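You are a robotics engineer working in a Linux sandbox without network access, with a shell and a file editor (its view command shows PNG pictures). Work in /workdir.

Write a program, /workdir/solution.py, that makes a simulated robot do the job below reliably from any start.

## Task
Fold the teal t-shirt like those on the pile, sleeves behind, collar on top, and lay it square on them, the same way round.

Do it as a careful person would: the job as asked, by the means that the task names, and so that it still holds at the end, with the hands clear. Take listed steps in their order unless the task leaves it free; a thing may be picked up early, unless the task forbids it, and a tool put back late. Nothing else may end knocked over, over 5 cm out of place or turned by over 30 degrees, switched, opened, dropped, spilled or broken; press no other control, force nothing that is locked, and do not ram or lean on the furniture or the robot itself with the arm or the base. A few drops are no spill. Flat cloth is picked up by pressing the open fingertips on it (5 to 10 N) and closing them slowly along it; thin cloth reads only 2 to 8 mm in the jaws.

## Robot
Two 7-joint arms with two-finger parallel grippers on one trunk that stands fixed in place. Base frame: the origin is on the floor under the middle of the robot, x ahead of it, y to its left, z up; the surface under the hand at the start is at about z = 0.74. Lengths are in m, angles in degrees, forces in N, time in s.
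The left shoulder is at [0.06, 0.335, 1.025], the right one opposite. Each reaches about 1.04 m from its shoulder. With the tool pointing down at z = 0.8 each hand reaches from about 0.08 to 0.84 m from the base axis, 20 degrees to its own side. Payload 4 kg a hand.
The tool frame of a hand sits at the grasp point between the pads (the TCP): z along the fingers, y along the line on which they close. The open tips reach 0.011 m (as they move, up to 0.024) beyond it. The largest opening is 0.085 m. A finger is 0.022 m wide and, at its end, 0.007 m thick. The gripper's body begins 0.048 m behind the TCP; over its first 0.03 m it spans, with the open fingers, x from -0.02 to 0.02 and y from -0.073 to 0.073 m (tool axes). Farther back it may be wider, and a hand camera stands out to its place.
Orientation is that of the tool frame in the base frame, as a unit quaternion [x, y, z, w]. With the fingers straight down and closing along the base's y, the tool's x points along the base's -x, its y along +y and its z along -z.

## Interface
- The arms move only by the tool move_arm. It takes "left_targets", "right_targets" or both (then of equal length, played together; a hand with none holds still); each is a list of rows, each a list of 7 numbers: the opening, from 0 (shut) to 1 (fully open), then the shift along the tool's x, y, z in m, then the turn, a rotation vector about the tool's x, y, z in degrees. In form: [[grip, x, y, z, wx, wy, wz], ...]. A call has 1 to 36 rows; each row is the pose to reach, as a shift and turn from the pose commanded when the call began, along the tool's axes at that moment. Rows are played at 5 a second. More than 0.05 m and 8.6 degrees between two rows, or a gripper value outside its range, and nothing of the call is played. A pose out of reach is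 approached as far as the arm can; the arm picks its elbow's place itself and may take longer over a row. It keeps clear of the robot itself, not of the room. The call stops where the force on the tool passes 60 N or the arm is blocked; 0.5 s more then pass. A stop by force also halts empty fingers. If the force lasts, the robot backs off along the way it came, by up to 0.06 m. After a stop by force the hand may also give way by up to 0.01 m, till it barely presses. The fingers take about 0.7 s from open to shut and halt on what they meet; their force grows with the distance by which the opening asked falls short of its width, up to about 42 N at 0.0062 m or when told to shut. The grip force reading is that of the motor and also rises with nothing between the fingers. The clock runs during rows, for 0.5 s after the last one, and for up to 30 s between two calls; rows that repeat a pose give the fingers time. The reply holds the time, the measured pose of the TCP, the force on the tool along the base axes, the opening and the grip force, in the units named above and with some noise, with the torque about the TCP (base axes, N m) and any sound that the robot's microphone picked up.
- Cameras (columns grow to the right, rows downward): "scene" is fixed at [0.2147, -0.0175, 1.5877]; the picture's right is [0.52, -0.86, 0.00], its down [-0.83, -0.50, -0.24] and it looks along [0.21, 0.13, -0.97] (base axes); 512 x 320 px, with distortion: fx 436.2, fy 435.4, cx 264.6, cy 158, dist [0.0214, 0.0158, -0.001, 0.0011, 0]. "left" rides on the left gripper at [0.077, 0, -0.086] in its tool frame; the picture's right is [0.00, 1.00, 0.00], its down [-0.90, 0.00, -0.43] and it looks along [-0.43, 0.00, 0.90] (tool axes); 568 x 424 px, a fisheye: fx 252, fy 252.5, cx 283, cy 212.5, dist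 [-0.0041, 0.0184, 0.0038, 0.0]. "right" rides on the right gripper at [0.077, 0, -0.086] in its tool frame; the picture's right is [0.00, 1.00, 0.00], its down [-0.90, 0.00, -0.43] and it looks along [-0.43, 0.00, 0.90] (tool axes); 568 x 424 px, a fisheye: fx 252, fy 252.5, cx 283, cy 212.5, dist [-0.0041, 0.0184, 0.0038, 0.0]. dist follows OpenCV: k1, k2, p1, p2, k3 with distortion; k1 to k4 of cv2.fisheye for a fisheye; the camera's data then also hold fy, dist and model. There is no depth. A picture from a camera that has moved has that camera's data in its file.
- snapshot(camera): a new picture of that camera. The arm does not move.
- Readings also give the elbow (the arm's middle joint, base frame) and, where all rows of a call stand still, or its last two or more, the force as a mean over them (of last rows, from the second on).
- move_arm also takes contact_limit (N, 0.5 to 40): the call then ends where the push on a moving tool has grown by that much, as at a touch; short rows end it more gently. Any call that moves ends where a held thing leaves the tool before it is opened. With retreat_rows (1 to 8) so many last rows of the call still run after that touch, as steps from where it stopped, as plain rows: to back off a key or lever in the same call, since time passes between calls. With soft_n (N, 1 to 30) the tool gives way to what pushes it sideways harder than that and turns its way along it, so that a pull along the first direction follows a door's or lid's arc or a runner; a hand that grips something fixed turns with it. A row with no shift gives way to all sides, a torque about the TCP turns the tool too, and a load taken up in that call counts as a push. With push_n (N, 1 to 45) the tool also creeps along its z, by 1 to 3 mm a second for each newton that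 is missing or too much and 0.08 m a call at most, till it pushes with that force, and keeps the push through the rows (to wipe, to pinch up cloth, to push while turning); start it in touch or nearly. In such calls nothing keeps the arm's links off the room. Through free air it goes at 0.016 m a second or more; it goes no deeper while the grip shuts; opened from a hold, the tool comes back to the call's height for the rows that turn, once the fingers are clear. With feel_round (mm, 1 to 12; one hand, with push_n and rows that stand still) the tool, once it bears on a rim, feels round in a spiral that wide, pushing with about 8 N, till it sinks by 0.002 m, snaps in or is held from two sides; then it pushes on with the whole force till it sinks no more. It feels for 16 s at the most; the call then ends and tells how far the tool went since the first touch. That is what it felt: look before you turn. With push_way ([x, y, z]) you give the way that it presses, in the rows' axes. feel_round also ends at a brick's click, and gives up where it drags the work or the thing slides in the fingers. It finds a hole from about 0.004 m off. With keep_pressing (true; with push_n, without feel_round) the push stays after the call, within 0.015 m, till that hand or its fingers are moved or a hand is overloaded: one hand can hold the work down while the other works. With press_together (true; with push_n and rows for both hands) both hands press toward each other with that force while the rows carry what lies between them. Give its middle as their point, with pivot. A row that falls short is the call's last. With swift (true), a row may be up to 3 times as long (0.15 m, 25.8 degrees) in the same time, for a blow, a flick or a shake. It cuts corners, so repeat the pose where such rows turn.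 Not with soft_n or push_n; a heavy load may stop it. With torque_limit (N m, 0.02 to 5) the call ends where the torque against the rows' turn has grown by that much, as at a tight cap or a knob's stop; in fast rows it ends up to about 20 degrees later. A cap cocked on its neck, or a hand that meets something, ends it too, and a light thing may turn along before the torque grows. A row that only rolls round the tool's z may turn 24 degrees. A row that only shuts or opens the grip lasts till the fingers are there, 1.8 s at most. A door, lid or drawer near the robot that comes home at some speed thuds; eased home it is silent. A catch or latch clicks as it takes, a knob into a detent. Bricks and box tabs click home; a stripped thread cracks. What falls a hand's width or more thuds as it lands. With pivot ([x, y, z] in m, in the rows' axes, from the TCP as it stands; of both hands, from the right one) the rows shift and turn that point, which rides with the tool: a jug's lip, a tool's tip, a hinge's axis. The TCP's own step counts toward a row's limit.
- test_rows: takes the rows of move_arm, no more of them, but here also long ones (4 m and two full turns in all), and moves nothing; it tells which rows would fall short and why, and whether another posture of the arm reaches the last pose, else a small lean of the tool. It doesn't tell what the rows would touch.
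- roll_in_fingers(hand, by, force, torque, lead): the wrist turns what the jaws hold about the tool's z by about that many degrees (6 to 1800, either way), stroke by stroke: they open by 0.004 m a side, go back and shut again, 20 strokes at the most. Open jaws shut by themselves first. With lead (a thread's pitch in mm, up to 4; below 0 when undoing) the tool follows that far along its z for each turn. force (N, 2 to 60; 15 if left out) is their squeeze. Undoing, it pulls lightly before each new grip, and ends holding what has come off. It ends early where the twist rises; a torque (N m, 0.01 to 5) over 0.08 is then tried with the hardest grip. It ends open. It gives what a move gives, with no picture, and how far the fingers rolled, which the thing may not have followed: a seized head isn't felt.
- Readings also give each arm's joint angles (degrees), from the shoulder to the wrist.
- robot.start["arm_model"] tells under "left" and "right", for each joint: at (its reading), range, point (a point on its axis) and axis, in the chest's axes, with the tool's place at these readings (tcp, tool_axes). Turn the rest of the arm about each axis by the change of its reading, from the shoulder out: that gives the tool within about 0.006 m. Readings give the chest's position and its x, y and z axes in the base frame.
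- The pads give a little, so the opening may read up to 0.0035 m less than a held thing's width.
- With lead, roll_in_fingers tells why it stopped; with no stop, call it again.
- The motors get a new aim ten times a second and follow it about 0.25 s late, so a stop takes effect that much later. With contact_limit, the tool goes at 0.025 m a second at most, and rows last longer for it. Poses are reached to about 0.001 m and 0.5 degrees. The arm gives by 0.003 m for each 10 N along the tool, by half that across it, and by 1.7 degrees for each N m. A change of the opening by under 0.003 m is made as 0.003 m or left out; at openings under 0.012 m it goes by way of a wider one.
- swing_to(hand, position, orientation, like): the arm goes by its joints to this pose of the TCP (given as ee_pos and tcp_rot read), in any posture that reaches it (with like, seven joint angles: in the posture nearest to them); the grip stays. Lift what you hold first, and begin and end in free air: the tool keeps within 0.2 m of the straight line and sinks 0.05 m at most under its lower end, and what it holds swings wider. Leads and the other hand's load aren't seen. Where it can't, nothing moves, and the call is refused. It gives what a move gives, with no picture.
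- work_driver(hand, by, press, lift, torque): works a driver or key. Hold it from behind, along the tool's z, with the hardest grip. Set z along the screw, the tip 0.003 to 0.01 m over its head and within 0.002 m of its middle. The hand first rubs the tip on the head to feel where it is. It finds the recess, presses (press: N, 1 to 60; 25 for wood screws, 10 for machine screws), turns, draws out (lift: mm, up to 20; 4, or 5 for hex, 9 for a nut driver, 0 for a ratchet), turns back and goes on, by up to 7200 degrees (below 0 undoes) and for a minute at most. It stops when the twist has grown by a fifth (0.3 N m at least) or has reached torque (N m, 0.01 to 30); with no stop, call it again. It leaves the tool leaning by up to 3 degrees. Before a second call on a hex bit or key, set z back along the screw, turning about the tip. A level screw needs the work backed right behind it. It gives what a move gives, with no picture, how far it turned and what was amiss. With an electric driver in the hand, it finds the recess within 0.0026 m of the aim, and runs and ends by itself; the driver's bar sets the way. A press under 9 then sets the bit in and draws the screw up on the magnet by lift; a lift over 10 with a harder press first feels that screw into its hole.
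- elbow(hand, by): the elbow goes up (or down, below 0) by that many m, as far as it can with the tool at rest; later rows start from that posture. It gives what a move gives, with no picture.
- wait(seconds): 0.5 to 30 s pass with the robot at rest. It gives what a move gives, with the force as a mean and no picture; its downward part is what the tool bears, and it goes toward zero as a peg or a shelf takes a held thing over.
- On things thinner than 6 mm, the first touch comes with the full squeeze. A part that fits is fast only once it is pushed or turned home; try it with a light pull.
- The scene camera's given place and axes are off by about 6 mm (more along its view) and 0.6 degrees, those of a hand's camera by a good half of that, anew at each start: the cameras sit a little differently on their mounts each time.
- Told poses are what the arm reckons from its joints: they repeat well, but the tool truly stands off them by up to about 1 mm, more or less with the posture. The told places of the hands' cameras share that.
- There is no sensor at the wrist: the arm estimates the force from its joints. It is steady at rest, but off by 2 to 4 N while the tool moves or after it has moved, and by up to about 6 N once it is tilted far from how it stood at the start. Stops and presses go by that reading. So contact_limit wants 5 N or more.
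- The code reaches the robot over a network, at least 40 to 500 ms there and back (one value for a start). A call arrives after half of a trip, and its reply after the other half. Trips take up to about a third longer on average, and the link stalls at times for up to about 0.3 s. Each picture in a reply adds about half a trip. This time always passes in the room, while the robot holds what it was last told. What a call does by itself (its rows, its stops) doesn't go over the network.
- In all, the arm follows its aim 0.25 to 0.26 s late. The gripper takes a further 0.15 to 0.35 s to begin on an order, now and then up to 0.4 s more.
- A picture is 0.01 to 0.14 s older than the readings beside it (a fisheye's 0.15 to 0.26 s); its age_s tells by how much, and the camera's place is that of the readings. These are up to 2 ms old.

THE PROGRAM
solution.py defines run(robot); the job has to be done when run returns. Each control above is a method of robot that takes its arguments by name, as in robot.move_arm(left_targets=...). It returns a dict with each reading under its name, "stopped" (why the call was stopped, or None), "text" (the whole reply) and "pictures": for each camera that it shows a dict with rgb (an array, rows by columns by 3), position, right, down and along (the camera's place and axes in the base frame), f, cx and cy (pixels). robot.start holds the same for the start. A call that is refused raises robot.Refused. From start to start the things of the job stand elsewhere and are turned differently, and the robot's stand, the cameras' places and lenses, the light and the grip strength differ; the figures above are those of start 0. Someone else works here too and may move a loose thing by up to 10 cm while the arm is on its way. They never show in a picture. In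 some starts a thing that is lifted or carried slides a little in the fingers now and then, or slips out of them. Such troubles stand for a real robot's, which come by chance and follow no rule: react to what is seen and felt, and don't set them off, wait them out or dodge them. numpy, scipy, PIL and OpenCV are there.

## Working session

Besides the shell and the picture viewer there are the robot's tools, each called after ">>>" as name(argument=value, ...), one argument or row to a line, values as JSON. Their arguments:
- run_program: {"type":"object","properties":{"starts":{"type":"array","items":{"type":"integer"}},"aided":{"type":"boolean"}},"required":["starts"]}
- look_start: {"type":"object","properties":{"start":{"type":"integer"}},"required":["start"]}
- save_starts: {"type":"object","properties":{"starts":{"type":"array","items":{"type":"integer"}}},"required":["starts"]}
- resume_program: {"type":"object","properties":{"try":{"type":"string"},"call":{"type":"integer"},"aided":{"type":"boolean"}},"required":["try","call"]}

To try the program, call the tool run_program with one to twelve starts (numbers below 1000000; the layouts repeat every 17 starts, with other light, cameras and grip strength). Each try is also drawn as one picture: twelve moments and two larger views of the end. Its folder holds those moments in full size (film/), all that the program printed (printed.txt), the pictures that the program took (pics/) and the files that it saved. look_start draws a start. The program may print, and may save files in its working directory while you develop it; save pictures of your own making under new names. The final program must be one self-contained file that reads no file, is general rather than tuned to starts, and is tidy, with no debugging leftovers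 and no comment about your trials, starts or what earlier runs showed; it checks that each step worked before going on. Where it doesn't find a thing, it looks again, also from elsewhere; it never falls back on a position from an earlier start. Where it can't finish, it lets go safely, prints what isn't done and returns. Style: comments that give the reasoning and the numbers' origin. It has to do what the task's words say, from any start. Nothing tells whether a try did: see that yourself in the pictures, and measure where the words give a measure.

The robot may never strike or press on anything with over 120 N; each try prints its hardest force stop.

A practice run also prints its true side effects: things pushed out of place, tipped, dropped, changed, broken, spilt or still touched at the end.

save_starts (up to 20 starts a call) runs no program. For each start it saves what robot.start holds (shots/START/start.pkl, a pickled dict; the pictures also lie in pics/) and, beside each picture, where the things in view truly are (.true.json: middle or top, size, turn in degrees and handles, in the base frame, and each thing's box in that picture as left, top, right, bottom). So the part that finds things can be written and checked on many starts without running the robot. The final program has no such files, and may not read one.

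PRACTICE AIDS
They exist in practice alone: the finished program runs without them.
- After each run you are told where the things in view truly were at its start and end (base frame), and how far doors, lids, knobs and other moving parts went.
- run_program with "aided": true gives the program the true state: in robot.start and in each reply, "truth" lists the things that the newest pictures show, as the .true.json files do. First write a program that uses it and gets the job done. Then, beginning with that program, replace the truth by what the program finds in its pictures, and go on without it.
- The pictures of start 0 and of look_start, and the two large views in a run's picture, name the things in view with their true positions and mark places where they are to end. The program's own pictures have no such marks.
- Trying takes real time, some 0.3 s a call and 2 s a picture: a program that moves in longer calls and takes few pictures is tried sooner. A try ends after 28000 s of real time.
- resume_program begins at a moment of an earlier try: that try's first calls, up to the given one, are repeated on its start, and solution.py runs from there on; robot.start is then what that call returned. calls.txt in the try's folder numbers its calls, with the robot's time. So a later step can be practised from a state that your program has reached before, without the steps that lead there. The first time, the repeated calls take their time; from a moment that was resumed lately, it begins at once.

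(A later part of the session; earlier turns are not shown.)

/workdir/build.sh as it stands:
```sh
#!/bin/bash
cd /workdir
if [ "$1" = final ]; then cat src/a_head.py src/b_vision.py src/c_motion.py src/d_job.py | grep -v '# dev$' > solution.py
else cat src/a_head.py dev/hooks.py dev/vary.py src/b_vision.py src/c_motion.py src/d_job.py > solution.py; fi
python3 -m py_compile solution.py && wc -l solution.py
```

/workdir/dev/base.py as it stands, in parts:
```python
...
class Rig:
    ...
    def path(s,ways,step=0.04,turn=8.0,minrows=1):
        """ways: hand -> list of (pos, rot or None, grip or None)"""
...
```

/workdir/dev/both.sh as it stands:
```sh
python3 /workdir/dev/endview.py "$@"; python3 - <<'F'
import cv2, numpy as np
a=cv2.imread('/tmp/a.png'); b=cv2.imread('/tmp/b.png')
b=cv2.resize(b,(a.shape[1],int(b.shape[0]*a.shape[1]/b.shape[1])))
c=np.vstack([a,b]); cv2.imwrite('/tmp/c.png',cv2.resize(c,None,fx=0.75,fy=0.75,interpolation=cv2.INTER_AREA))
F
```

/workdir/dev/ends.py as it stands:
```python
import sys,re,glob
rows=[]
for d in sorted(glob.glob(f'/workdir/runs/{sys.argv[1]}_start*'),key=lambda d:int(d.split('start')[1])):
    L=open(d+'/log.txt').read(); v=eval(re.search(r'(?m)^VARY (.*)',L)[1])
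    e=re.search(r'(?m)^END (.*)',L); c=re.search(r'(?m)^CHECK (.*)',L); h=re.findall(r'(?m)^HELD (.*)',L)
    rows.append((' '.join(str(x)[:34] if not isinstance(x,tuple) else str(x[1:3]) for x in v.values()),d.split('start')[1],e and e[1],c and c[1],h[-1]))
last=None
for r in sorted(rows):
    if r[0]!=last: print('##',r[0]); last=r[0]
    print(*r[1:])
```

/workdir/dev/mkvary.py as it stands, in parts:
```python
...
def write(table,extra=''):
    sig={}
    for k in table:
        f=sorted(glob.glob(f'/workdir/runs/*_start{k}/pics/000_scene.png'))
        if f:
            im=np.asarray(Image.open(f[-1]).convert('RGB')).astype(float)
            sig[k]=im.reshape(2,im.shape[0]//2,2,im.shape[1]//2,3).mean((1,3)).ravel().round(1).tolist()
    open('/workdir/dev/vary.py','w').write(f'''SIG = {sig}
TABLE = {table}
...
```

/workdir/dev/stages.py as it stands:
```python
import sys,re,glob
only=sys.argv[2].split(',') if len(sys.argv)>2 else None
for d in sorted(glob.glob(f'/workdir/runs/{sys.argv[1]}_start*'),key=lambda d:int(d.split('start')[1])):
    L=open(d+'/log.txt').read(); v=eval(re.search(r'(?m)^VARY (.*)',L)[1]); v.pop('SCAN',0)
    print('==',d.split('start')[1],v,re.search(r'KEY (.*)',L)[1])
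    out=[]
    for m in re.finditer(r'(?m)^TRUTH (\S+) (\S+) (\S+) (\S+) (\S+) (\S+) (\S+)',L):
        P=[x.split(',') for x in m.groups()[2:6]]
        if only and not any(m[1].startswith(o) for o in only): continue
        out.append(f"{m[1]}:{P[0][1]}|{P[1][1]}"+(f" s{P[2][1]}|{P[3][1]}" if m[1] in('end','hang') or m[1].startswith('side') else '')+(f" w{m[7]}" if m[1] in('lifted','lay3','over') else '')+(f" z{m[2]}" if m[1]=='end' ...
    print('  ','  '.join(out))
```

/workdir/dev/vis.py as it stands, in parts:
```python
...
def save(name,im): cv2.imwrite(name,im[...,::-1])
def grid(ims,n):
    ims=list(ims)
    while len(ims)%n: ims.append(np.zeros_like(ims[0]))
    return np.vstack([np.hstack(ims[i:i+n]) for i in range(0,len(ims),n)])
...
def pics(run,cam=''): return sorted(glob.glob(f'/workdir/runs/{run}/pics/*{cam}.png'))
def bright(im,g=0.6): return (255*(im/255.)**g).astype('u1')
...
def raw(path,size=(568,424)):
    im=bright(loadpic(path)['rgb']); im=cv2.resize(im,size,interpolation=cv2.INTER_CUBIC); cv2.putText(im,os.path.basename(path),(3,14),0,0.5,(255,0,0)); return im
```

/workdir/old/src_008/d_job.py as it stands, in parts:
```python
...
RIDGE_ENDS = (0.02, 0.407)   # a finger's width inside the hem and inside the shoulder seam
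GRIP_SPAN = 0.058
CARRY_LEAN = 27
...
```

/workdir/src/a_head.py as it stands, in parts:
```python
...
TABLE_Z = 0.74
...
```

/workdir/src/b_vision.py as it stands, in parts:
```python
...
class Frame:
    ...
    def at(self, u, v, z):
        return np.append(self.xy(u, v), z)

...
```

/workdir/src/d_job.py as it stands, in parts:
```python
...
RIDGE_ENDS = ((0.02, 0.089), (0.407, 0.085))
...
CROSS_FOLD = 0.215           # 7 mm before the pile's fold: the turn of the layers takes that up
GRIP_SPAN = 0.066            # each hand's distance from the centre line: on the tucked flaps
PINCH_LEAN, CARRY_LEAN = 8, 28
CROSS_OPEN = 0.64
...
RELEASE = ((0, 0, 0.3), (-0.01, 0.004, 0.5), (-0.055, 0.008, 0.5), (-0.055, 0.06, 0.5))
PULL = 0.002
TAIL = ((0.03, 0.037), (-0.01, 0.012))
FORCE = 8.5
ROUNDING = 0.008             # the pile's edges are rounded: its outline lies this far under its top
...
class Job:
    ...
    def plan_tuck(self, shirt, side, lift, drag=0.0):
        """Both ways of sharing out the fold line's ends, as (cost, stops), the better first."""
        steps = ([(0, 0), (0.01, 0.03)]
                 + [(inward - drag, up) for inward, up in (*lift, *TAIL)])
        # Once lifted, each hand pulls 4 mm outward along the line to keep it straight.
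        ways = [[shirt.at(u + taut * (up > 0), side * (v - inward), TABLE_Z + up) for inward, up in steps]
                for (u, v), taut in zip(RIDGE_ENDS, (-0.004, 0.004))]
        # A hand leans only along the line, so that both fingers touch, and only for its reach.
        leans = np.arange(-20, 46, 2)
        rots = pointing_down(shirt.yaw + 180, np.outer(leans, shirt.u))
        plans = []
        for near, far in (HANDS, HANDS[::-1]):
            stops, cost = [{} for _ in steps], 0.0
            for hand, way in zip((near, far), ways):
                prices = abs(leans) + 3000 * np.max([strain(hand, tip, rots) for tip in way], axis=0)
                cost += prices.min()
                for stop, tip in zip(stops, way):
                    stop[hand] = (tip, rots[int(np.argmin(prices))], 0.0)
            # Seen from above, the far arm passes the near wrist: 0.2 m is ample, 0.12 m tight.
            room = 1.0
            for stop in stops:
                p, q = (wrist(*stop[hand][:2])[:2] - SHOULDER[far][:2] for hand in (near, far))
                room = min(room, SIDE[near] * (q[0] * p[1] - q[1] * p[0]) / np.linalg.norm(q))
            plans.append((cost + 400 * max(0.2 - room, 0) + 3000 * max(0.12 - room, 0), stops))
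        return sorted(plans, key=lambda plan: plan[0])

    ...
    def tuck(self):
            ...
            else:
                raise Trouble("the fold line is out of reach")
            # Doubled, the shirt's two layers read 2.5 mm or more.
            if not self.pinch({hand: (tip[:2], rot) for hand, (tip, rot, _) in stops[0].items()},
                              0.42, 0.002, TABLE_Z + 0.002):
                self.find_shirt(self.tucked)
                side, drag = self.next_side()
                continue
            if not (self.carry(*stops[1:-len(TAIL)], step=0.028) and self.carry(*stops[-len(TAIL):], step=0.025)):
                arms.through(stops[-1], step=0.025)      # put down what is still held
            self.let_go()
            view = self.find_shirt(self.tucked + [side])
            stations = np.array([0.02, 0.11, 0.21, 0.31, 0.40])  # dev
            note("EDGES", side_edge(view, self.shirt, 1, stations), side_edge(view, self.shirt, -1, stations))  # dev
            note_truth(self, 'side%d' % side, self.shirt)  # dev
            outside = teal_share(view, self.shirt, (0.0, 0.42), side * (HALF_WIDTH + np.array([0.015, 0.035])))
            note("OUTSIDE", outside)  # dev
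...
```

```bash
cd /workdir; python3 dev/ends.py 014; bash dev/both.sh 014 137 143 140 146 138 144 141 147 139 145 142 148
```

```text
## ((-0.004, 0.014, 0.5), (-0.05, 0.022, 0.5)) 0.06
138 c -5,3 neck 108,-1 corners -90,84 -102,-81 111,-77 107,88 hem 26 -11 top 0.824 aim 0,6 -0.1 0.01 (0.705, 0.821) 0.0 [0.0073, 0.0091]
144 c 0,-3 neck 107,-1 corners -92,75 -90,-84 103,-89 104,85 hem 31 -39 top 0.817 aim 2,2 0.5 0.0078 (0.739, 0.808) 0.0 [0.008, 0.0072]
## ((-0.004, 0.014, 0.5), (-0.05, 0.022, 0.5)) 0.063
141 c -4,-3 neck 106,-7 corners -94,-90 105,-98 99,88 -88,88 hem 73 -21 top 0.817 aim -1,3 0.6 0.0188 (0.586, 0.81) 0.0 [0.0065, 0.0075]
147 c -2,7 neck 100,9 corners -91,-76 103,-80 97,102 -97,90 hem 28 -7 top 0.822 aim -3,0 0.6 0.0142 (0.694, 0.775) 0.0 [0.0075, 0.0065]
## ((-0.012, 0.008, 0.5), (-0.05, 0.02, 0.5)) 0.06
137 c -4,5 neck 105,14 corners -90,-86 104,-74 103,92 -100,78 hem 14 -10 top 0.82 aim -1,0 0.6 0.015 (0.785, 0.77) 0.0 [0.0075, 0.008]
143 c -2,3 neck 109,0 corners -98,-76 109,-80 104,89 -92,88 hem 32 -35 top 0.816 aim -1,3 0.7 0.0075 (0.789, 0.738) 0.0 [0.007, 0.0081]
## ((-0.012, 0.008, 0.5), (-0.05, 0.02, 0.5)) 0.063
140 c -6,7 neck 106,0 corners -98,86 -101,-81 109,-79 93,120 hem 115 0 top 0.819 aim -1,4 0.2 0.0082 (0.594, 0.823) 0.0 [0.0071, 0.0071]
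146 c -3,1 neck 108,6 corners -102,78 -97,-78 108,-83 100,94 hem 82 -19 top 0.815 aim 3,1 0.6 0.0079 (0.74, 0.804) 0.0 [0.0075, 0.0072]
## ((-0.012, 0.01, 0.35), (-0.03, 0.02, 0.35)) 0.06
139 c -3,0 neck 104,-5 corners -100,-82 97,-92 105,84 -93,84 hem 44 -13 top 0.816 aim 0,2 0.7 0.0111 (0.784, 0.787) 0.0 [0.0077, 0.0077]
145 c -2,4 neck 104,9 corners -96,88 -85,-86 112,-68 100,95 hem 15 -10 top 0.821 aim 4,2 0.7 0.0104 (0.816, 0.783) 0.0 [0.008, 0.0064]
## ((-0.012, 0.01, 0.35), (-0.03, 0.02, 0.35)) 0.063
142 c -3,3 neck 105,10 corners -92,83 -94,-83 109,-67 104,91 hem 18 -25 top 0.822 aim -1,-1 0.9 0.0061 (0.817, 0.783) 0.0 [0.008, 0.0076]
148 c -3,4 neck 107,10 corners -97,-73 104,-78 99,96 -96,85 hem 20 -46 top 0.817 aim -1,2 0.5 0.0079 (0.858, 0.733) 0.0 [0.0075, 0.0072]
```

View /tmp/c.png

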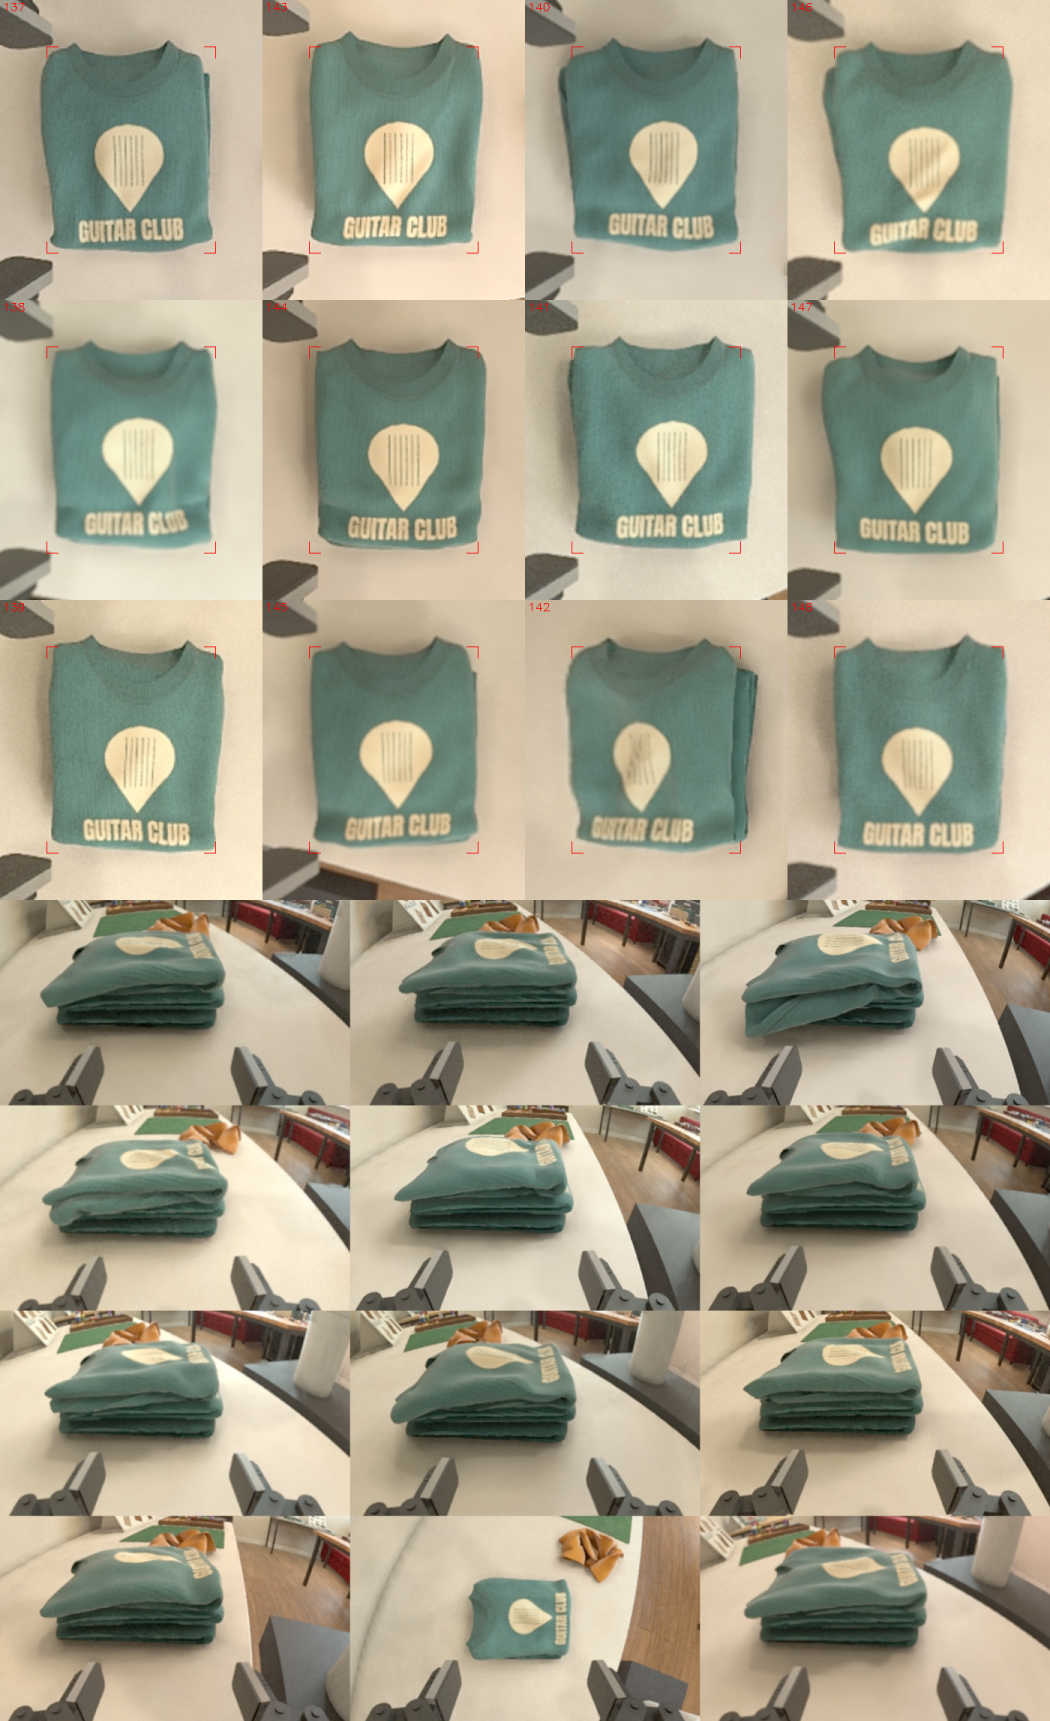

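```bash
cd /workdir; python3 dev/stages.py 014 | sed "s/{.*GRIP_SPAN//" | paste - - | cut -c1-150; for k in 140 141 146 143; do grep -hE "^(TRUTH over|PINCH|EDGES)" runs/014_start$k/log.txt | tail -3; done; cat > /tmp/h.py <<'E'
import sys; sys.path.insert(0,'/workdir/dev')
from vis import *
ims=[]
for k in ('140','146','143','145'):
    run=f'014_start{k}'
    Lf=pics(run,'left')
    for j in (-5,-4):
        b=bright(raw(Lf[j]),0.7)[:400,110:460]; cv2.putText(b,k,(3,30),0,0.5,(255,0,0)); ims+= [b]
save('/tmp/a.png',grid(ims,4))
E
python3 /tmp/h.py
```

```text
== 137 ': 0.06} 137	   side-1:171|-26 s68|254  side1:22|-29 s71|-66  over:11|-8 w7.5/8.0
== 138 ': 0.06} 138	   side1:30|-175 s-258|-65  side-1:33|-26 s49|-73  over:21|-7 w7.3/9.1
== 139 ': 0.06} 139	   side1:31|-171 s-253|-68  side-1:26|-21 s67|-73  over:23|-17 w7.0/7.7
== 140 ': 0.063} 140	   side-1:158|-17 s73|250  side1:65|-34 s72|-62  over:74|-8 w7.1/7.1
== 141 ': 0.063} 141	   side-1:149|-21 s67|244  side1:47|-35 s64|-62  over:36|-19 w6.5/7.5
== 142 ': 0.063} 142	   side1:20|-157 s-247|-70  side-1:23|-27 s68|-79  over:19|-19 w7.6/7.6
== 143 ': 0.06} 143	   side1:26|-167 s-252|-72  side-1:42|-33 s69|-72  over:19|-17 w7.0/7.8
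== 144 ': 0.06} 144	   side-1:159|-20 s67|248  side1:27|-21 s73|-68  over:20|-21 w8.0/7.2
== 145 ': 0.06} 145	   side-1:162|-26 s68|249  side1:33|-34 s69|-70  over:12|-13 w8.0/6.4
== 146 ': 0.063} 146	   side-1:165|-27 s70|250  side1:28|-20 s69|-69  over:52|-19 w7.2/7.2
== 147 ': 0.063} 147	   side-1:172|-23 s69|255  side1:24|-15 s77|-69  over:20|-17 w7.3/6.5
== 148 ': 0.063} 148	   side-1:169|-25 s67|255  side1:18|-19 s75|-72  over:18|-34 w7.5/7.2
EDGES [0.098 0.096 0.092 0.088 0.086] [0.098 0.094 0.09  0.088 0.087]
PINCH [(0.0071, 10.8), (0.0082, 14.1)]
TRUTH over 1.047 -15,74,-199 -25,-8,-184 -26,8,-135 13,-46,-111 7.1/7.1
EDGES [0.092 0.092 0.093 0.092 0.088] [0.099 0.093 0.091 0.089 0.089]
PINCH [(0.0068, 10.1), (0.0081, 11.4)]
TRUTH over 1.044 0,36,-202 -13,-19,-186 -31,4,-143 16,-48,-103 6.5/7.5
EDGES [0.087 0.088 0.087 0.086 0.086] [0.09  0.088 0.089 0.087 0.088]
PINCH [(0.0075, 27.7), (0.0072, 12.0)]
TRUTH over 1.048 -10,52,-199 -15,-19,-184 -29,2,-133 14,-63,-101 7.2/7.2
EDGES [0.088 0.09  0.088 0.085 0.086] [0.093 0.091 0.087 0.086 0.084]
PINCH [(0.0078, 9.9), (0.0081, 9.4)]
TRUTH over 1.044 -2,19,-198 -6,-17,-195 37,51,-102 -34,6,-135 7.0/7.8
```

View /tmp/a.png

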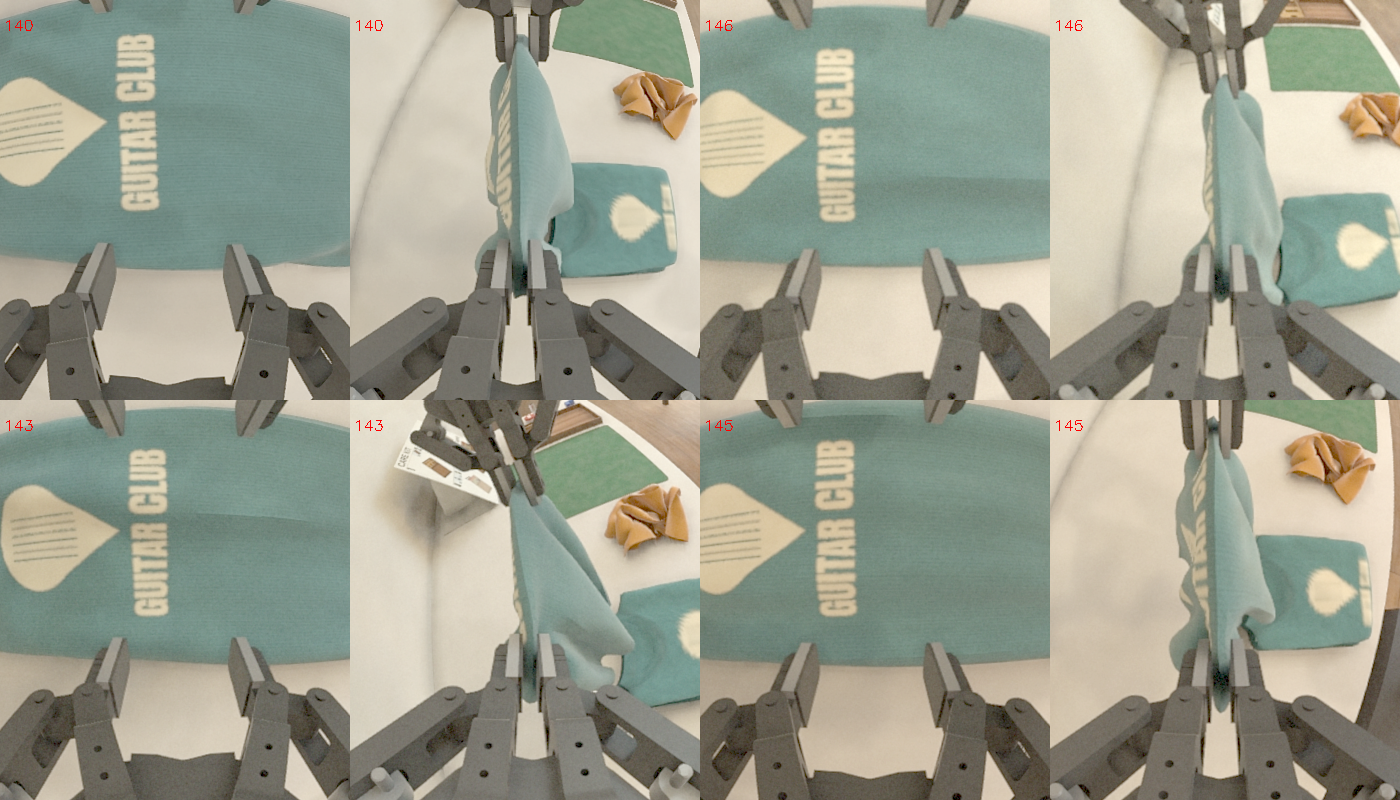

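```bash
cd /workdir; python3 - <<'E'
import sys; sys.path.insert(0,'dev'); import mkvary
R=[((0, 0, 0.3), (-0.012, 0.010, 0.35), (-0.03, 0.02, 0.35), (-0.03, 0.06, 0.35)),
   ((0, 0, 0.3), (-0.012, 0.007, 0.35), (-0.035, 0.015, 0.35), (-0.035, 0.06, 0.35))]
T={k:dict(RELEASE=R[i//2%2]) for i,k in enumerate(range(137,149))}
mkvary.write(T)
s=open('src/d_job.py').read()
a=s.index("        steps = ([(0, 0), (0.01, 0.03)]"); b=s.index("        # A hand leans only along the line")
s=s[:a]+'''        (u0, v0), (u1, v1) = RIDGE_ENDS
        ways = [[shirt.at(u, side * v, TABLE_Z)] for u, v in RIDGE_ENDS]
        for inward, up in ((0.01, 0.03), *lift, (0.03, 0.037), (-0.01, 0.012)):
            low, pulled = (HEM_SHARE if up > 0.05 else 1.0), (drag if inward != 0.01 else 0.0)
            # A slanting line is shorter along u; each hand pulls 4 mm outward to keep it straight.
            taut = 0.004 - ((1 - low) * np.hypot(inward, up)) ** 2 / (4 * (u1 - u0))
            ways[0].append(shirt.at(u0 - taut, side * (v0 + pulled - low * inward), TABLE_Z + low * up))
            ways[1].append(shirt.at(u1 + taut, side * (v1 + pulled - inward), TABLE_Z + up))
'''+s[b:]
s=s.replace("stops, cost = [{} for _ in steps], 0.0","stops, cost = [{} for _ in ways[0]], 0.0")
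s=s.replace("TAIL = ((0.03, 0.037), (-0.01, 0.012))\n","HEM_SHARE = 0.78\n").replace("-len(TAIL)","-2")
s=s.replace("GRIP_SPAN = 0.066 ","GRIP_SPAN = 0.058 ").replace("PINCH_LEAN, CARRY_LEAN = 8, 28","PINCH_LEAN, CARRY_LEAN = 10, 29")
open('src/d_job.py','w').write(s)
E
./build.sh
```

```text
775 solution.py
```

>>> run_program(
  starts=[137,138,139,140,141,142,143,144,145,146,147,148],
  aided=true,
)

```text
start 137: the program ran to its end; ended at 129 s after 62 calls; force stops 0; side effects: none; picture: runs/015_start137/film.png
truly, at the start (base frame, m): teal t-shirt middle [0.524, 0.147, 0.742], its own corners (two of the hem, then the upper outer ends) [[0.289, 0.309, 0.742], [0.296, -0.024, 0.742], [0.644, -0.103, 0.743], [0.634, 0.402, 0.743]], the middle of its top edge [0.727, 0.151, 0.742], 100% lying open; folded teal t-shirt middle [0.495, -0.373, 0.771], turned -105.0 degrees; folded teal t-shirt middle [0.504, -0.373, 0.75], turned -107.0 degrees
truly, at the end (base frame, m): teal t-shirt middle [0.491, -0.371, 0.798], its own corners (two of the hem, then the upper outer ends) [[0.565, -0.384, 0.801], [0.581, -0.407, 0.789], [0.54, -0.381, 0.799], [0.515, -0.44, 0.803]], the middle of its top edge [0.595, -0.397, 0.783], 26% lying open; folded teal t-shirt middle [0.495, -0.373, 0.771], turned -105.0 degrees; folded teal t-shirt middle [0.504, -0.373, 0.75], turned -107.0 degrees; duster middle [0.36, -0.609, 0.761], its own corners [[0.443, -0.545, 0.746], [0.435, -0.634, 0.741], [0.361, -0.695, 0.741], [0.356, -0.546, 0.768]], 24% lying open
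Done: the shirt lies folded on the pile.

start 138: the program ran to its end; ended at 156 s after 62 calls; force stops 0; side effects: none; picture: runs/015_start138/film.png
truly, at the start (base frame, m): teal t-shirt middle [0.509, 0.065, 0.742], its own corners (two of the hem, then the upper outer ends) [[0.288, 0.245, 0.742], [0.268, -0.087, 0.742], [0.608, -0.194, 0.743], [0.639, 0.309, 0.743]], the middle of its top edge [0.712, 0.052, 0.742], 100% lying open; folded teal t-shirt middle [0.401, -0.438, 0.771], turned -80.0 degrees; folded teal t-shirt middle [0.412, -0.426, 0.75], turned -83.0 degrees
truly, at the end (base frame, m): teal t-shirt middle [0.4, -0.433, 0.798], its own corners (two of the hem, then the upper outer ends) [[0.479, -0.402, 0.801], [0.503, -0.454, 0.787], [0.427, -0.368, 0.798], [0.446, -0.441, 0.792]], the middle of its top edge [0.512, -0.419, 0.782], 26% lying open; folded teal t-shirt middle [0.412, -0.426, 0.75], turned -83.0 degrees; folded teal t-shirt middle [0.401, -0.438, 0.771], turned -80.0 degrees; duster middle [0.36, -0.709, 0.761], its own corners [[0.443, -0.645, 0.746], [0.435, -0.734, 0.741], [0.361, -0.795, 0.741], [0.356, -0.646, 0.768]], 24% lying open
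Done: the shirt lies folded on the pile.

start 139: the program ran to its end; ended at 141 s after 62 calls; force stops 0; side effects: none; picture: runs/015_start139/film.png
truly, at the start (base frame, m): teal t-shirt middle [0.499, 0.023, 0.742], its own corners (two of the hem, then the upper outer ends) [[0.282, 0.208, 0.742], [0.255, -0.124, 0.742], [0.593, -0.238, 0.743], [0.632, 0.264, 0.742]], the middle of its top edge [0.701, 0.006, 0.742], 100% lying open; folded teal t-shirt middle [0.429, -0.441, 0.771], turned -93.0 degrees; folded teal t-shirt middle [0.439, -0.441, 0.75], turned -95.0 degrees
truly, at the end (base frame, m): teal t-shirt middle [0.422, -0.443, 0.798], its own corners (two of the hem, then the upper outer ends) [[0.523, -0.434, 0.789], [0.527, -0.484, 0.791], [0.47, -0.388, 0.804], [0.46, -0.436, 0.795]], the middle of its top edge [0.527, -0.461, 0.788], 26% lying open; folded teal t-shirt middle [0.429, -0.441, 0.771], turned -93.0 degrees; folded teal t-shirt middle [0.44, -0.441, 0.75], turned -95.0 degrees; duster middle [0.36, -0.709, 0.761], its own corners [[0.444, -0.645, 0.746], [0.436, -0.734, 0.741], [0.361, -0.795, 0.741], [0.356, -0.646, 0.768]], 24% lying open
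Done: the shirt lies folded on the pile.

start 140: the program ran to its end; ended at 147 s after 62 calls; force stops 0; side effects: none; picture: runs/015_start140/film.png
truly, at the start (base frame, m): teal t-shirt middle [0.535, 0.048, 0.742], its own corners (two of the hem, then the upper outer ends) [[0.252, 0.089, 0.742], [0.406, -0.206, 0.742], [0.752, -0.123, 0.743], [0.52, 0.325, 0.743]], the middle of its top edge [0.715, 0.141, 0.742], 100% lying open; folded teal t-shirt middle [0.436, -0.436, 0.771], turned -78.0 degrees; folded teal t-shirt middle [0.446, -0.424, 0.75], turned -80.0 degrees
truly, at the end (base frame, m): teal t-shirt middle [0.433, -0.435, 0.797], its own corners (two of the hem, then the upper outer ends) [[0.527, -0.389, 0.791], [0.54, -0.425, 0.793], [0.48, -0.423, 0.791], [0.477, -0.489, 0.803]], the middle of its top edge [0.543, -0.414, 0.789], 26% lying open; folded teal t-shirt middle [0.446, -0.424, 0.75], turned -80.0 degrees; folded teal t-shirt middle [0.436, -0.436, 0.771], turned -78.0 degrees; duster middle [0.36, -0.709, 0.761], its own corners [[0.443, -0.645, 0.746], [0.435, -0.734, 0.741], [0.361, -0.795, 0.741], [0.356, -0.646, 0.768]], 24% lying open
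Done: the shirt lies folded on the pile.

start 141: the program ran to its end; ended at 131 s after 62 calls; force stops 0; side effects: none; picture: runs/015_start141/film.png
truly, at the start (base frame, m): teal t-shirt middle [0.476, 0.061, 0.742], its own corners (two of the hem, then the upper outer ends) [[0.22, 0.187, 0.742], [0.275, -0.141, 0.742], [0.629, -0.169, 0.742], [0.548, 0.329, 0.743]], the middle of its top edge [0.676, 0.094, 0.742], 100% lying open; folded teal t-shirt middle [0.423, -0.408, 0.771], turned -114.0 degrees; folded teal t-shirt middle [0.432, -0.403, 0.75], turned -116.0 degrees
truly, at the end (base frame, m): teal t-shirt middle [0.421, -0.406, 0.796], its own corners (two of the hem, then the upper outer ends) [[0.548, -0.38, 0.796], [0.502, -0.458, 0.789], [0.466, -0.426, 0.796], [0.426, -0.468, 0.8]], the middle of its top edge [0.521, -0.455, 0.783], 27% lying open; folded teal t-shirt middle [0.423, -0.407, 0.771], turned -114.0 degrees; folded teal t-shirt middle [0.432, -0.403, 0.75], turned -116.0 degrees; duster middle [0.36, -0.709, 0.761], its own corners [[0.443, -0.645, 0.746], [0.435, -0.734, 0.741], [0.361, -0.795, 0.741], [0.356, -0.646, 0.768]], 24% lying open
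Done: the shirt lies folded on the pile.

start 142: the program ran to its end; ended at 129 s after 62 calls; force stops 0; side effects: none; picture: runs/015_start142/film.png
truly, at the start (base frame, m): teal t-shirt middle [0.504, -0.009, 0.742], its own corners (two of the hem, then the upper outer ends) [[0.278, 0.165, 0.742], [0.267, -0.167, 0.742], [0.61, -0.265, 0.743], [0.627, 0.239, 0.743]], the middle of its top edge [0.707, -0.016, 0.742], 100% lying open; folded teal t-shirt middle [0.475, -0.461, 0.771], turned -71.0 degrees; folded teal t-shirt middle [0.483, -0.451, 0.75], turned -73.0 degrees
truly, at the end (base frame, m): teal t-shirt middle [0.473, -0.465, 0.797], its own corners (two of the hem, then the upper outer ends) [[0.54, -0.433, 0.796], [0.578, -0.476, 0.787], [0.48, -0.438, 0.799], [0.533, -0.513, 0.808]], the middle of its top edge [0.575, -0.427, 0.783], 25% lying open; folded teal t-shirt middle [0.475, -0.461, 0.771], turned -71.0 degrees; folded teal t-shirt middle [0.483, -0.451, 0.75], turned -73.0 degrees; duster middle [0.36, -0.709, 0.761], its own corners [[0.444, -0.645, 0.746], [0.436, -0.734, 0.741], [0.361, -0.795, 0.741], [0.356, -0.646, 0.768]], 24% lying open
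Done: the shirt lies folded on the pile.

start 143: the program ran to its end; ended at 141 s after 62 calls; force stops 0; side effects: none; picture: runs/015_start143/film.png
truly, at the start (base frame, m): teal t-shirt middle [0.483, 0.043, 0.742], its own corners (two of the hem, then the upper outer ends) [[0.248, 0.204, 0.742], [0.255, -0.129, 0.742], [0.604, -0.206, 0.743], [0.592, 0.298, 0.743]], the middle of its top edge [0.686, 0.048, 0.742], 100% lying open; folded teal t-shirt middle [0.413, -0.462, 0.771], turned -102.0 degrees; folded teal t-shirt middle [0.423, -0.464, 0.75], turned -104.0 degrees
truly, at the end (base frame, m): teal t-shirt middle [0.408, -0.461, 0.797], its own corners (two of the hem, then the upper outer ends) [[0.499, -0.471, 0.787], [0.487, -0.517, 0.792], [0.461, -0.408, 0.802], [0.447, -0.465, 0.797]], the middle of its top edge [0.513, -0.491, 0.783], 26% lying open; folded teal t-shirt middle [0.423, -0.464, 0.75], turned -104.0 degrees; folded teal t-shirt middle [0.413, -0.462, 0.771], turned -102.0 degrees; duster middle [0.36, -0.709, 0.761], its own corners [[0.443, -0.645, 0.746], [0.435, -0.734, 0.741], [0.361, -0.795, 0.741], [0.356, -0.646, 0.768]], 24% lying open
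Done: the shirt lies folded on the pile.

start 144: the program ran to its end; ended at 127 s after 62 calls; force stops 0; side effects: none; picture: runs/015_start144/film.png
truly, at the start (base frame, m): teal t-shirt middle [0.466, 0.043, 0.742], its own corners (two of the hem, then the upper outer ends) [[0.212, 0.172, 0.742], [0.263, -0.157, 0.742], [0.617, -0.188, 0.743], [0.54, 0.31, 0.743]], the middle of its top edge [0.666, 0.074, 0.742], 100% lying open; folded teal t-shirt middle [0.439, -0.426, 0.771], turned -88.0 degrees; folded teal t-shirt middle [0.449, -0.421, 0.75], turned -91.0 degrees
truly, at the end (base frame, m): teal t-shirt middle [0.434, -0.429, 0.797], its own corners (two of the hem, then the upper outer ends) [[0.53, -0.398, 0.792], [0.528, -0.447, 0.794], [0.466, -0.395, 0.794], [0.472, -0.496, 0.8]], the middle of its top edge [0.545, -0.429, 0.783], 25% lying open; folded teal t-shirt middle [0.439, -0.426, 0.771], turned -88.0 degrees; folded teal t-shirt middle [0.449, -0.421, 0.75], turned -91.0 degrees; duster middle [0.36, -0.709, 0.761], its own corners [[0.443, -0.645, 0.746], [0.435, -0.734, 0.741], [0.361, -0.795, 0.741], [0.356, -0.646, 0.768]], 24% lying open
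Done: the shirt lies folded on the pile.

start 145: the program ran to its end; ended at 132 s after 62 calls; force stops 0; side effects: none; picture: runs/015_start145/film.png
truly, at the start (base frame, m): teal t-shirt middle [0.479, 0.047, 0.742], its own corners (two of the hem, then the upper outer ends) [[0.215, 0.155, 0.742], [0.293, -0.168, 0.742], [0.649, -0.171, 0.743], [0.532, 0.32, 0.743]], the middle of its top edge [0.676, 0.095, 0.742], 100% lying open; folded teal t-shirt middle [0.361, -0.436, 0.771], turned -75.0 degrees; folded teal t-shirt middle [0.371, -0.424, 0.75], turned -77.0 degrees
truly, at the end (base frame, m): teal t-shirt middle [0.359, -0.432, 0.798], its own corners (two of the hem, then the upper outer ends) [[0.446, -0.384, 0.787], [0.46, -0.413, 0.792], [0.4, -0.419, 0.795], [0.411, -0.482, 0.802]], the middle of its top edge [0.465, -0.402, 0.785], 26% lying open; folded teal t-shirt middle [0.361, -0.437, 0.771], turned -75.0 degrees; folded teal t-shirt middle [0.371, -0.424, 0.75], turned -77.0 degrees; duster middle [0.36, -0.709, 0.761], its own corners [[0.443, -0.645, 0.746], [0.435, -0.734, 0.741], [0.361, -0.795, 0.741], [0.356, -0.646, 0.768]], 24% lying open
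Done: the shirt lies folded on the pile.

start 146: the program ran to its end; ended at 132 s after 62 calls; force stops 0; side effects: none; picture: runs/015_start146/film.png
truly, at the start (base frame, m): teal t-shirt middle [0.468, 0.082, 0.742], its own corners (two of the hem, then the upper outer ends) [[0.22, 0.223, 0.742], [0.255, -0.108, 0.742], [0.609, -0.157, 0.743], [0.556, 0.345, 0.743]], the middle of its top edge [0.67, 0.103, 0.742], 100% lying open; folded teal t-shirt middle [0.507, -0.373, 0.771], turned -88.0 degrees; folded teal t-shirt middle [0.518, -0.368, 0.75], turned -90.0 degrees
truly, at the end (base frame, m): teal t-shirt middle [0.504, -0.374, 0.798], its own corners (two of the hem, then the upper outer ends) [[0.597, -0.35, 0.793], [0.598, -0.382, 0.79], [0.549, -0.356, 0.789], [0.55, -0.433, 0.802]], the middle of its top edge [0.619, -0.375, 0.782], 25% lying open; folded teal t-shirt middle [0.518, -0.368, 0.75], turned -90.0 degrees; folded teal t-shirt middle [0.507, -0.373, 0.771], turned -88.0 degrees; duster middle [0.36, -0.659, 0.761], its own corners [[0.443, -0.595, 0.746], [0.435, -0.684, 0.741], [0.361, -0.745, 0.741], [0.356, -0.596, 0.768]], 24% lying open
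Done: the shirt lies folded on the pile.

start 147: the program ran to its end; ended at 125 s after 62 calls; force stops 0; side effects: none; picture: runs/015_start147/film.png
truly, at the start (base frame, m): teal t-shirt middle [0.512, 0.012, 0.742], its own corners (two of the hem, then the upper outer ends) [[0.234, 0.079, 0.742], [0.36, -0.23, 0.742], [0.713, -0.179, 0.743], [0.523, 0.288, 0.743]], the middle of its top edge [0.7, 0.088, 0.742], 100% lying open; folded teal t-shirt middle [0.427, -0.363, 0.771], turned -116.0 degrees; folded teal t-shirt middle [0.436, -0.359, 0.75], turned -119.0 degrees
truly, at the end (base frame, m): teal t-shirt middle [0.42, -0.357, 0.798], its own corners (two of the hem, then the upper outer ends) [[0.491, -0.375, 0.79], [0.5, -0.419, 0.792], [0.462, -0.372, 0.799], [0.432, -0.434, 0.807]], the middle of its top edge [0.523, -0.395, 0.783], 25% lying open; folded teal t-shirt middle [0.427, -0.363, 0.771], turned -116.0 degrees; folded teal t-shirt middle [0.436, -0.359, 0.75], turned -119.0 degrees
Done: the shirt lies folded on the pile.

start 148: the program ran to its end; ended at 133 s after 62 calls; force stops 0; side effects: none; picture: runs/015_start148/film.png
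truly, at the start (base frame, m): teal t-shirt middle [0.496, -0.026, 0.742], its own corners (two of the hem, then the upper outer ends) [[0.256, 0.128, 0.742], [0.274, -0.204, 0.742], [0.624, -0.272, 0.743], [0.597, 0.232, 0.743]], the middle of its top edge [0.699, -0.015, 0.742], 100% lying open; folded teal t-shirt middle [0.417, -0.383, 0.771], turned -122.0 degrees; folded teal t-shirt middle [0.425, -0.381, 0.75], turned -125.0 degrees
truly, at the end (base frame, m): teal t-shirt middle [0.418, -0.376, 0.798], its own corners (two of the hem, then the upper outer ends) [[0.511, -0.416, 0.791], [0.497, -0.44, 0.792], [0.457, -0.398, 0.806], [0.424, -0.447, 0.804]], the middle of its top edge [0.516, -0.425, 0.788], 26% lying open; folded teal t-shirt middle [0.425, -0.381, 0.75], turned -125.0 degrees; folded teal t-shirt middle [0.417, -0.383, 0.771], turned -122.0 degrees; duster middle [0.36, -0.709, 0.761], its own corners [[0.443, -0.645, 0.746], [0.435, -0.734, 0.741], [0.361, -0.795, 0.741], [0.356, -0.646, 0.768]], 24% lying open
Done: the shirt lies folded on the pile.
```

```bash
cd /workdir; python3 dev/stages.py 015 | sed "s/{.*}//" | paste - - | cut -c1-150; python3 dev/ends.py 015; bash dev/both.sh 015 137 138 141 142 145 146 139 140 143 144 147 148
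```

```text
== 137  137	   side-1:169|-25 s67|254  side1:26|-22 s68|-67  over:11|-7 w8.0/8.0
== 138  138	   side1:25|-173 s-259|-60  side-1:34|-25 s49|-64  over:24|-18 w7.7/7.7
== 139  139	   side1:24|-168 s-252|-69  side-1:31|-23 s63|-70  over:15|-14 w7.0/7.7
== 140  140	   side-1:160|-20 s71|252  side1:29|-22 s76|-65  over:19|-6 w8.2/7.5
== 141  141	   side-1:148|-40 s71|245  side1:43|-49 s67|-67  over:44|-20 w6.8/8.1
== 142  142	   side-1:168|-26 s65|254  side1:21|-39 s76|-73  over:17|-30 w7.6/6.8
== 143  143	   side1:27|-166 s-251|-74  side-1:30|-29 s65|-73  over:10|-20 w7.8/8.1
== 144  144	   side-1:162|-24 s46|248  side1:31|-24 s53|-73  over:25|-7 w7.7/7.7
== 145  145	   side-1:166|-24 s69|252  side1:33|-40 s67|-70  over:20|-7 w7.7/7.7
== 146  146	   side-1:165|-28 s47|249  side1:26|-29 s55|-64  over:13|-11 w7.5/6.8
== 147  147	   side-1:174|-28 s69|256  side1:22|-26 s73|-73  over:16|-18 w6.8/8.1
== 148  148	   side-1:169|-24 s69|255  side1:29|-25 s70|-70  over:21|-10 w8.1/7.5
## ((-0.012, 0.007, 0.35), (-0.035, 0.015, 0.35))
139 c -8,-2 neck 98,-15 corners -110,-81 94,-94 100,74 -97,84 hem 12 -38 top 0.822 aim -2,1 0.7 0.0165 (0.778, 0.785) 0.0 [0.007, 0.0077]
140 c -3,2 neck 109,-1 corners -95,88 -98,-80 107,-81 105,85 hem 27 -11 top 0.818 aim -1,5 0.0 0.0126 (0.822, 0.785) 0.0 [0.0082, 0.0082]
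143 c -5,0 neck 104,-8 corners -103,-78 105,-84 104,80 -94,86 hem 9 -38 top 0.819 aim -1,3 0.7 0.0106 (0.801, 0.734) 0.0 [0.0081, 0.0081]
144 c -5,-3 neck 106,-7 corners -93,81 -94,-87 106,-85 105,81 hem 25 -24 top 0.818 aim 0,2 0.5 0.0043 (0.722, 0.811) 0.0 [0.0077, 0.0077]
147 c -9,2 neck 100,13 corners -95,-85 103,-72 98,93 -110,80 hem 17 -18 top 0.823 aim -3,-1 0.7 0.013 (0.826, 0.733) 0.0 [0.0068, 0.0081]
148 c -3,6 neck 106,17 corners -93,-84 106,-71 101,96 -103,88 hem 22 -6 top 0.82 aim -1,2 0.6 0.0148 (0.883, 0.719) 0.0 [0.0081, 0.0075]
## ((-0.012, 0.01, 0.35), (-0.03, 0.02, 0.35))
137 c -4,1 neck 103,3 corners -95,-86 101,-84 101,85 -96,84 hem 7 -11 top 0.822 aim -1,0 0.7 0.0093 (0.831, 0.752) 0.0 [0.008, 0.008]
138 c 0,5 neck 113,-1 corners -89,88 -84,-80 114,-81 108,89 hem 22 -33 top 0.821 aim 0,6 -0.2 0.0118 (0.725, 0.82) 0.0 [0.008, 0.008]
141 c -3,1 neck 109,-3 corners -87,-91 115,-72 91,104 -95,84 hem 76 -14 top 0.818 aim 0,4 0.6 0.0127 (0.647, 0.772) 0.0 [0.0073, 0.0081]
142 c -3,-3 neck 106,0 corners -95,81 -91,-85 102,-90 99,88 hem 5 -48 top 0.822 aim -1,-1 1.0 0.0076 (0.842, 0.781) 0.0 [0.0076, 0.0068]
145 c -1,4 neck 109,6 corners -99,82 -87,-86 106,-74 101,92 hem 28 -3 top 0.822 aim 3,2 0.7 0.0122 (0.871, 0.779) 0.0 [0.0077, 0.0077]
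146 c -3,-1 neck 112,-6 corners -89,81 -93,-84 110,-81 114,73 hem 20 -12 top 0.819 aim 3,1 0.3 0.0076 (0.635, 0.815) 0.0 [0.0081, 0.0068]
```

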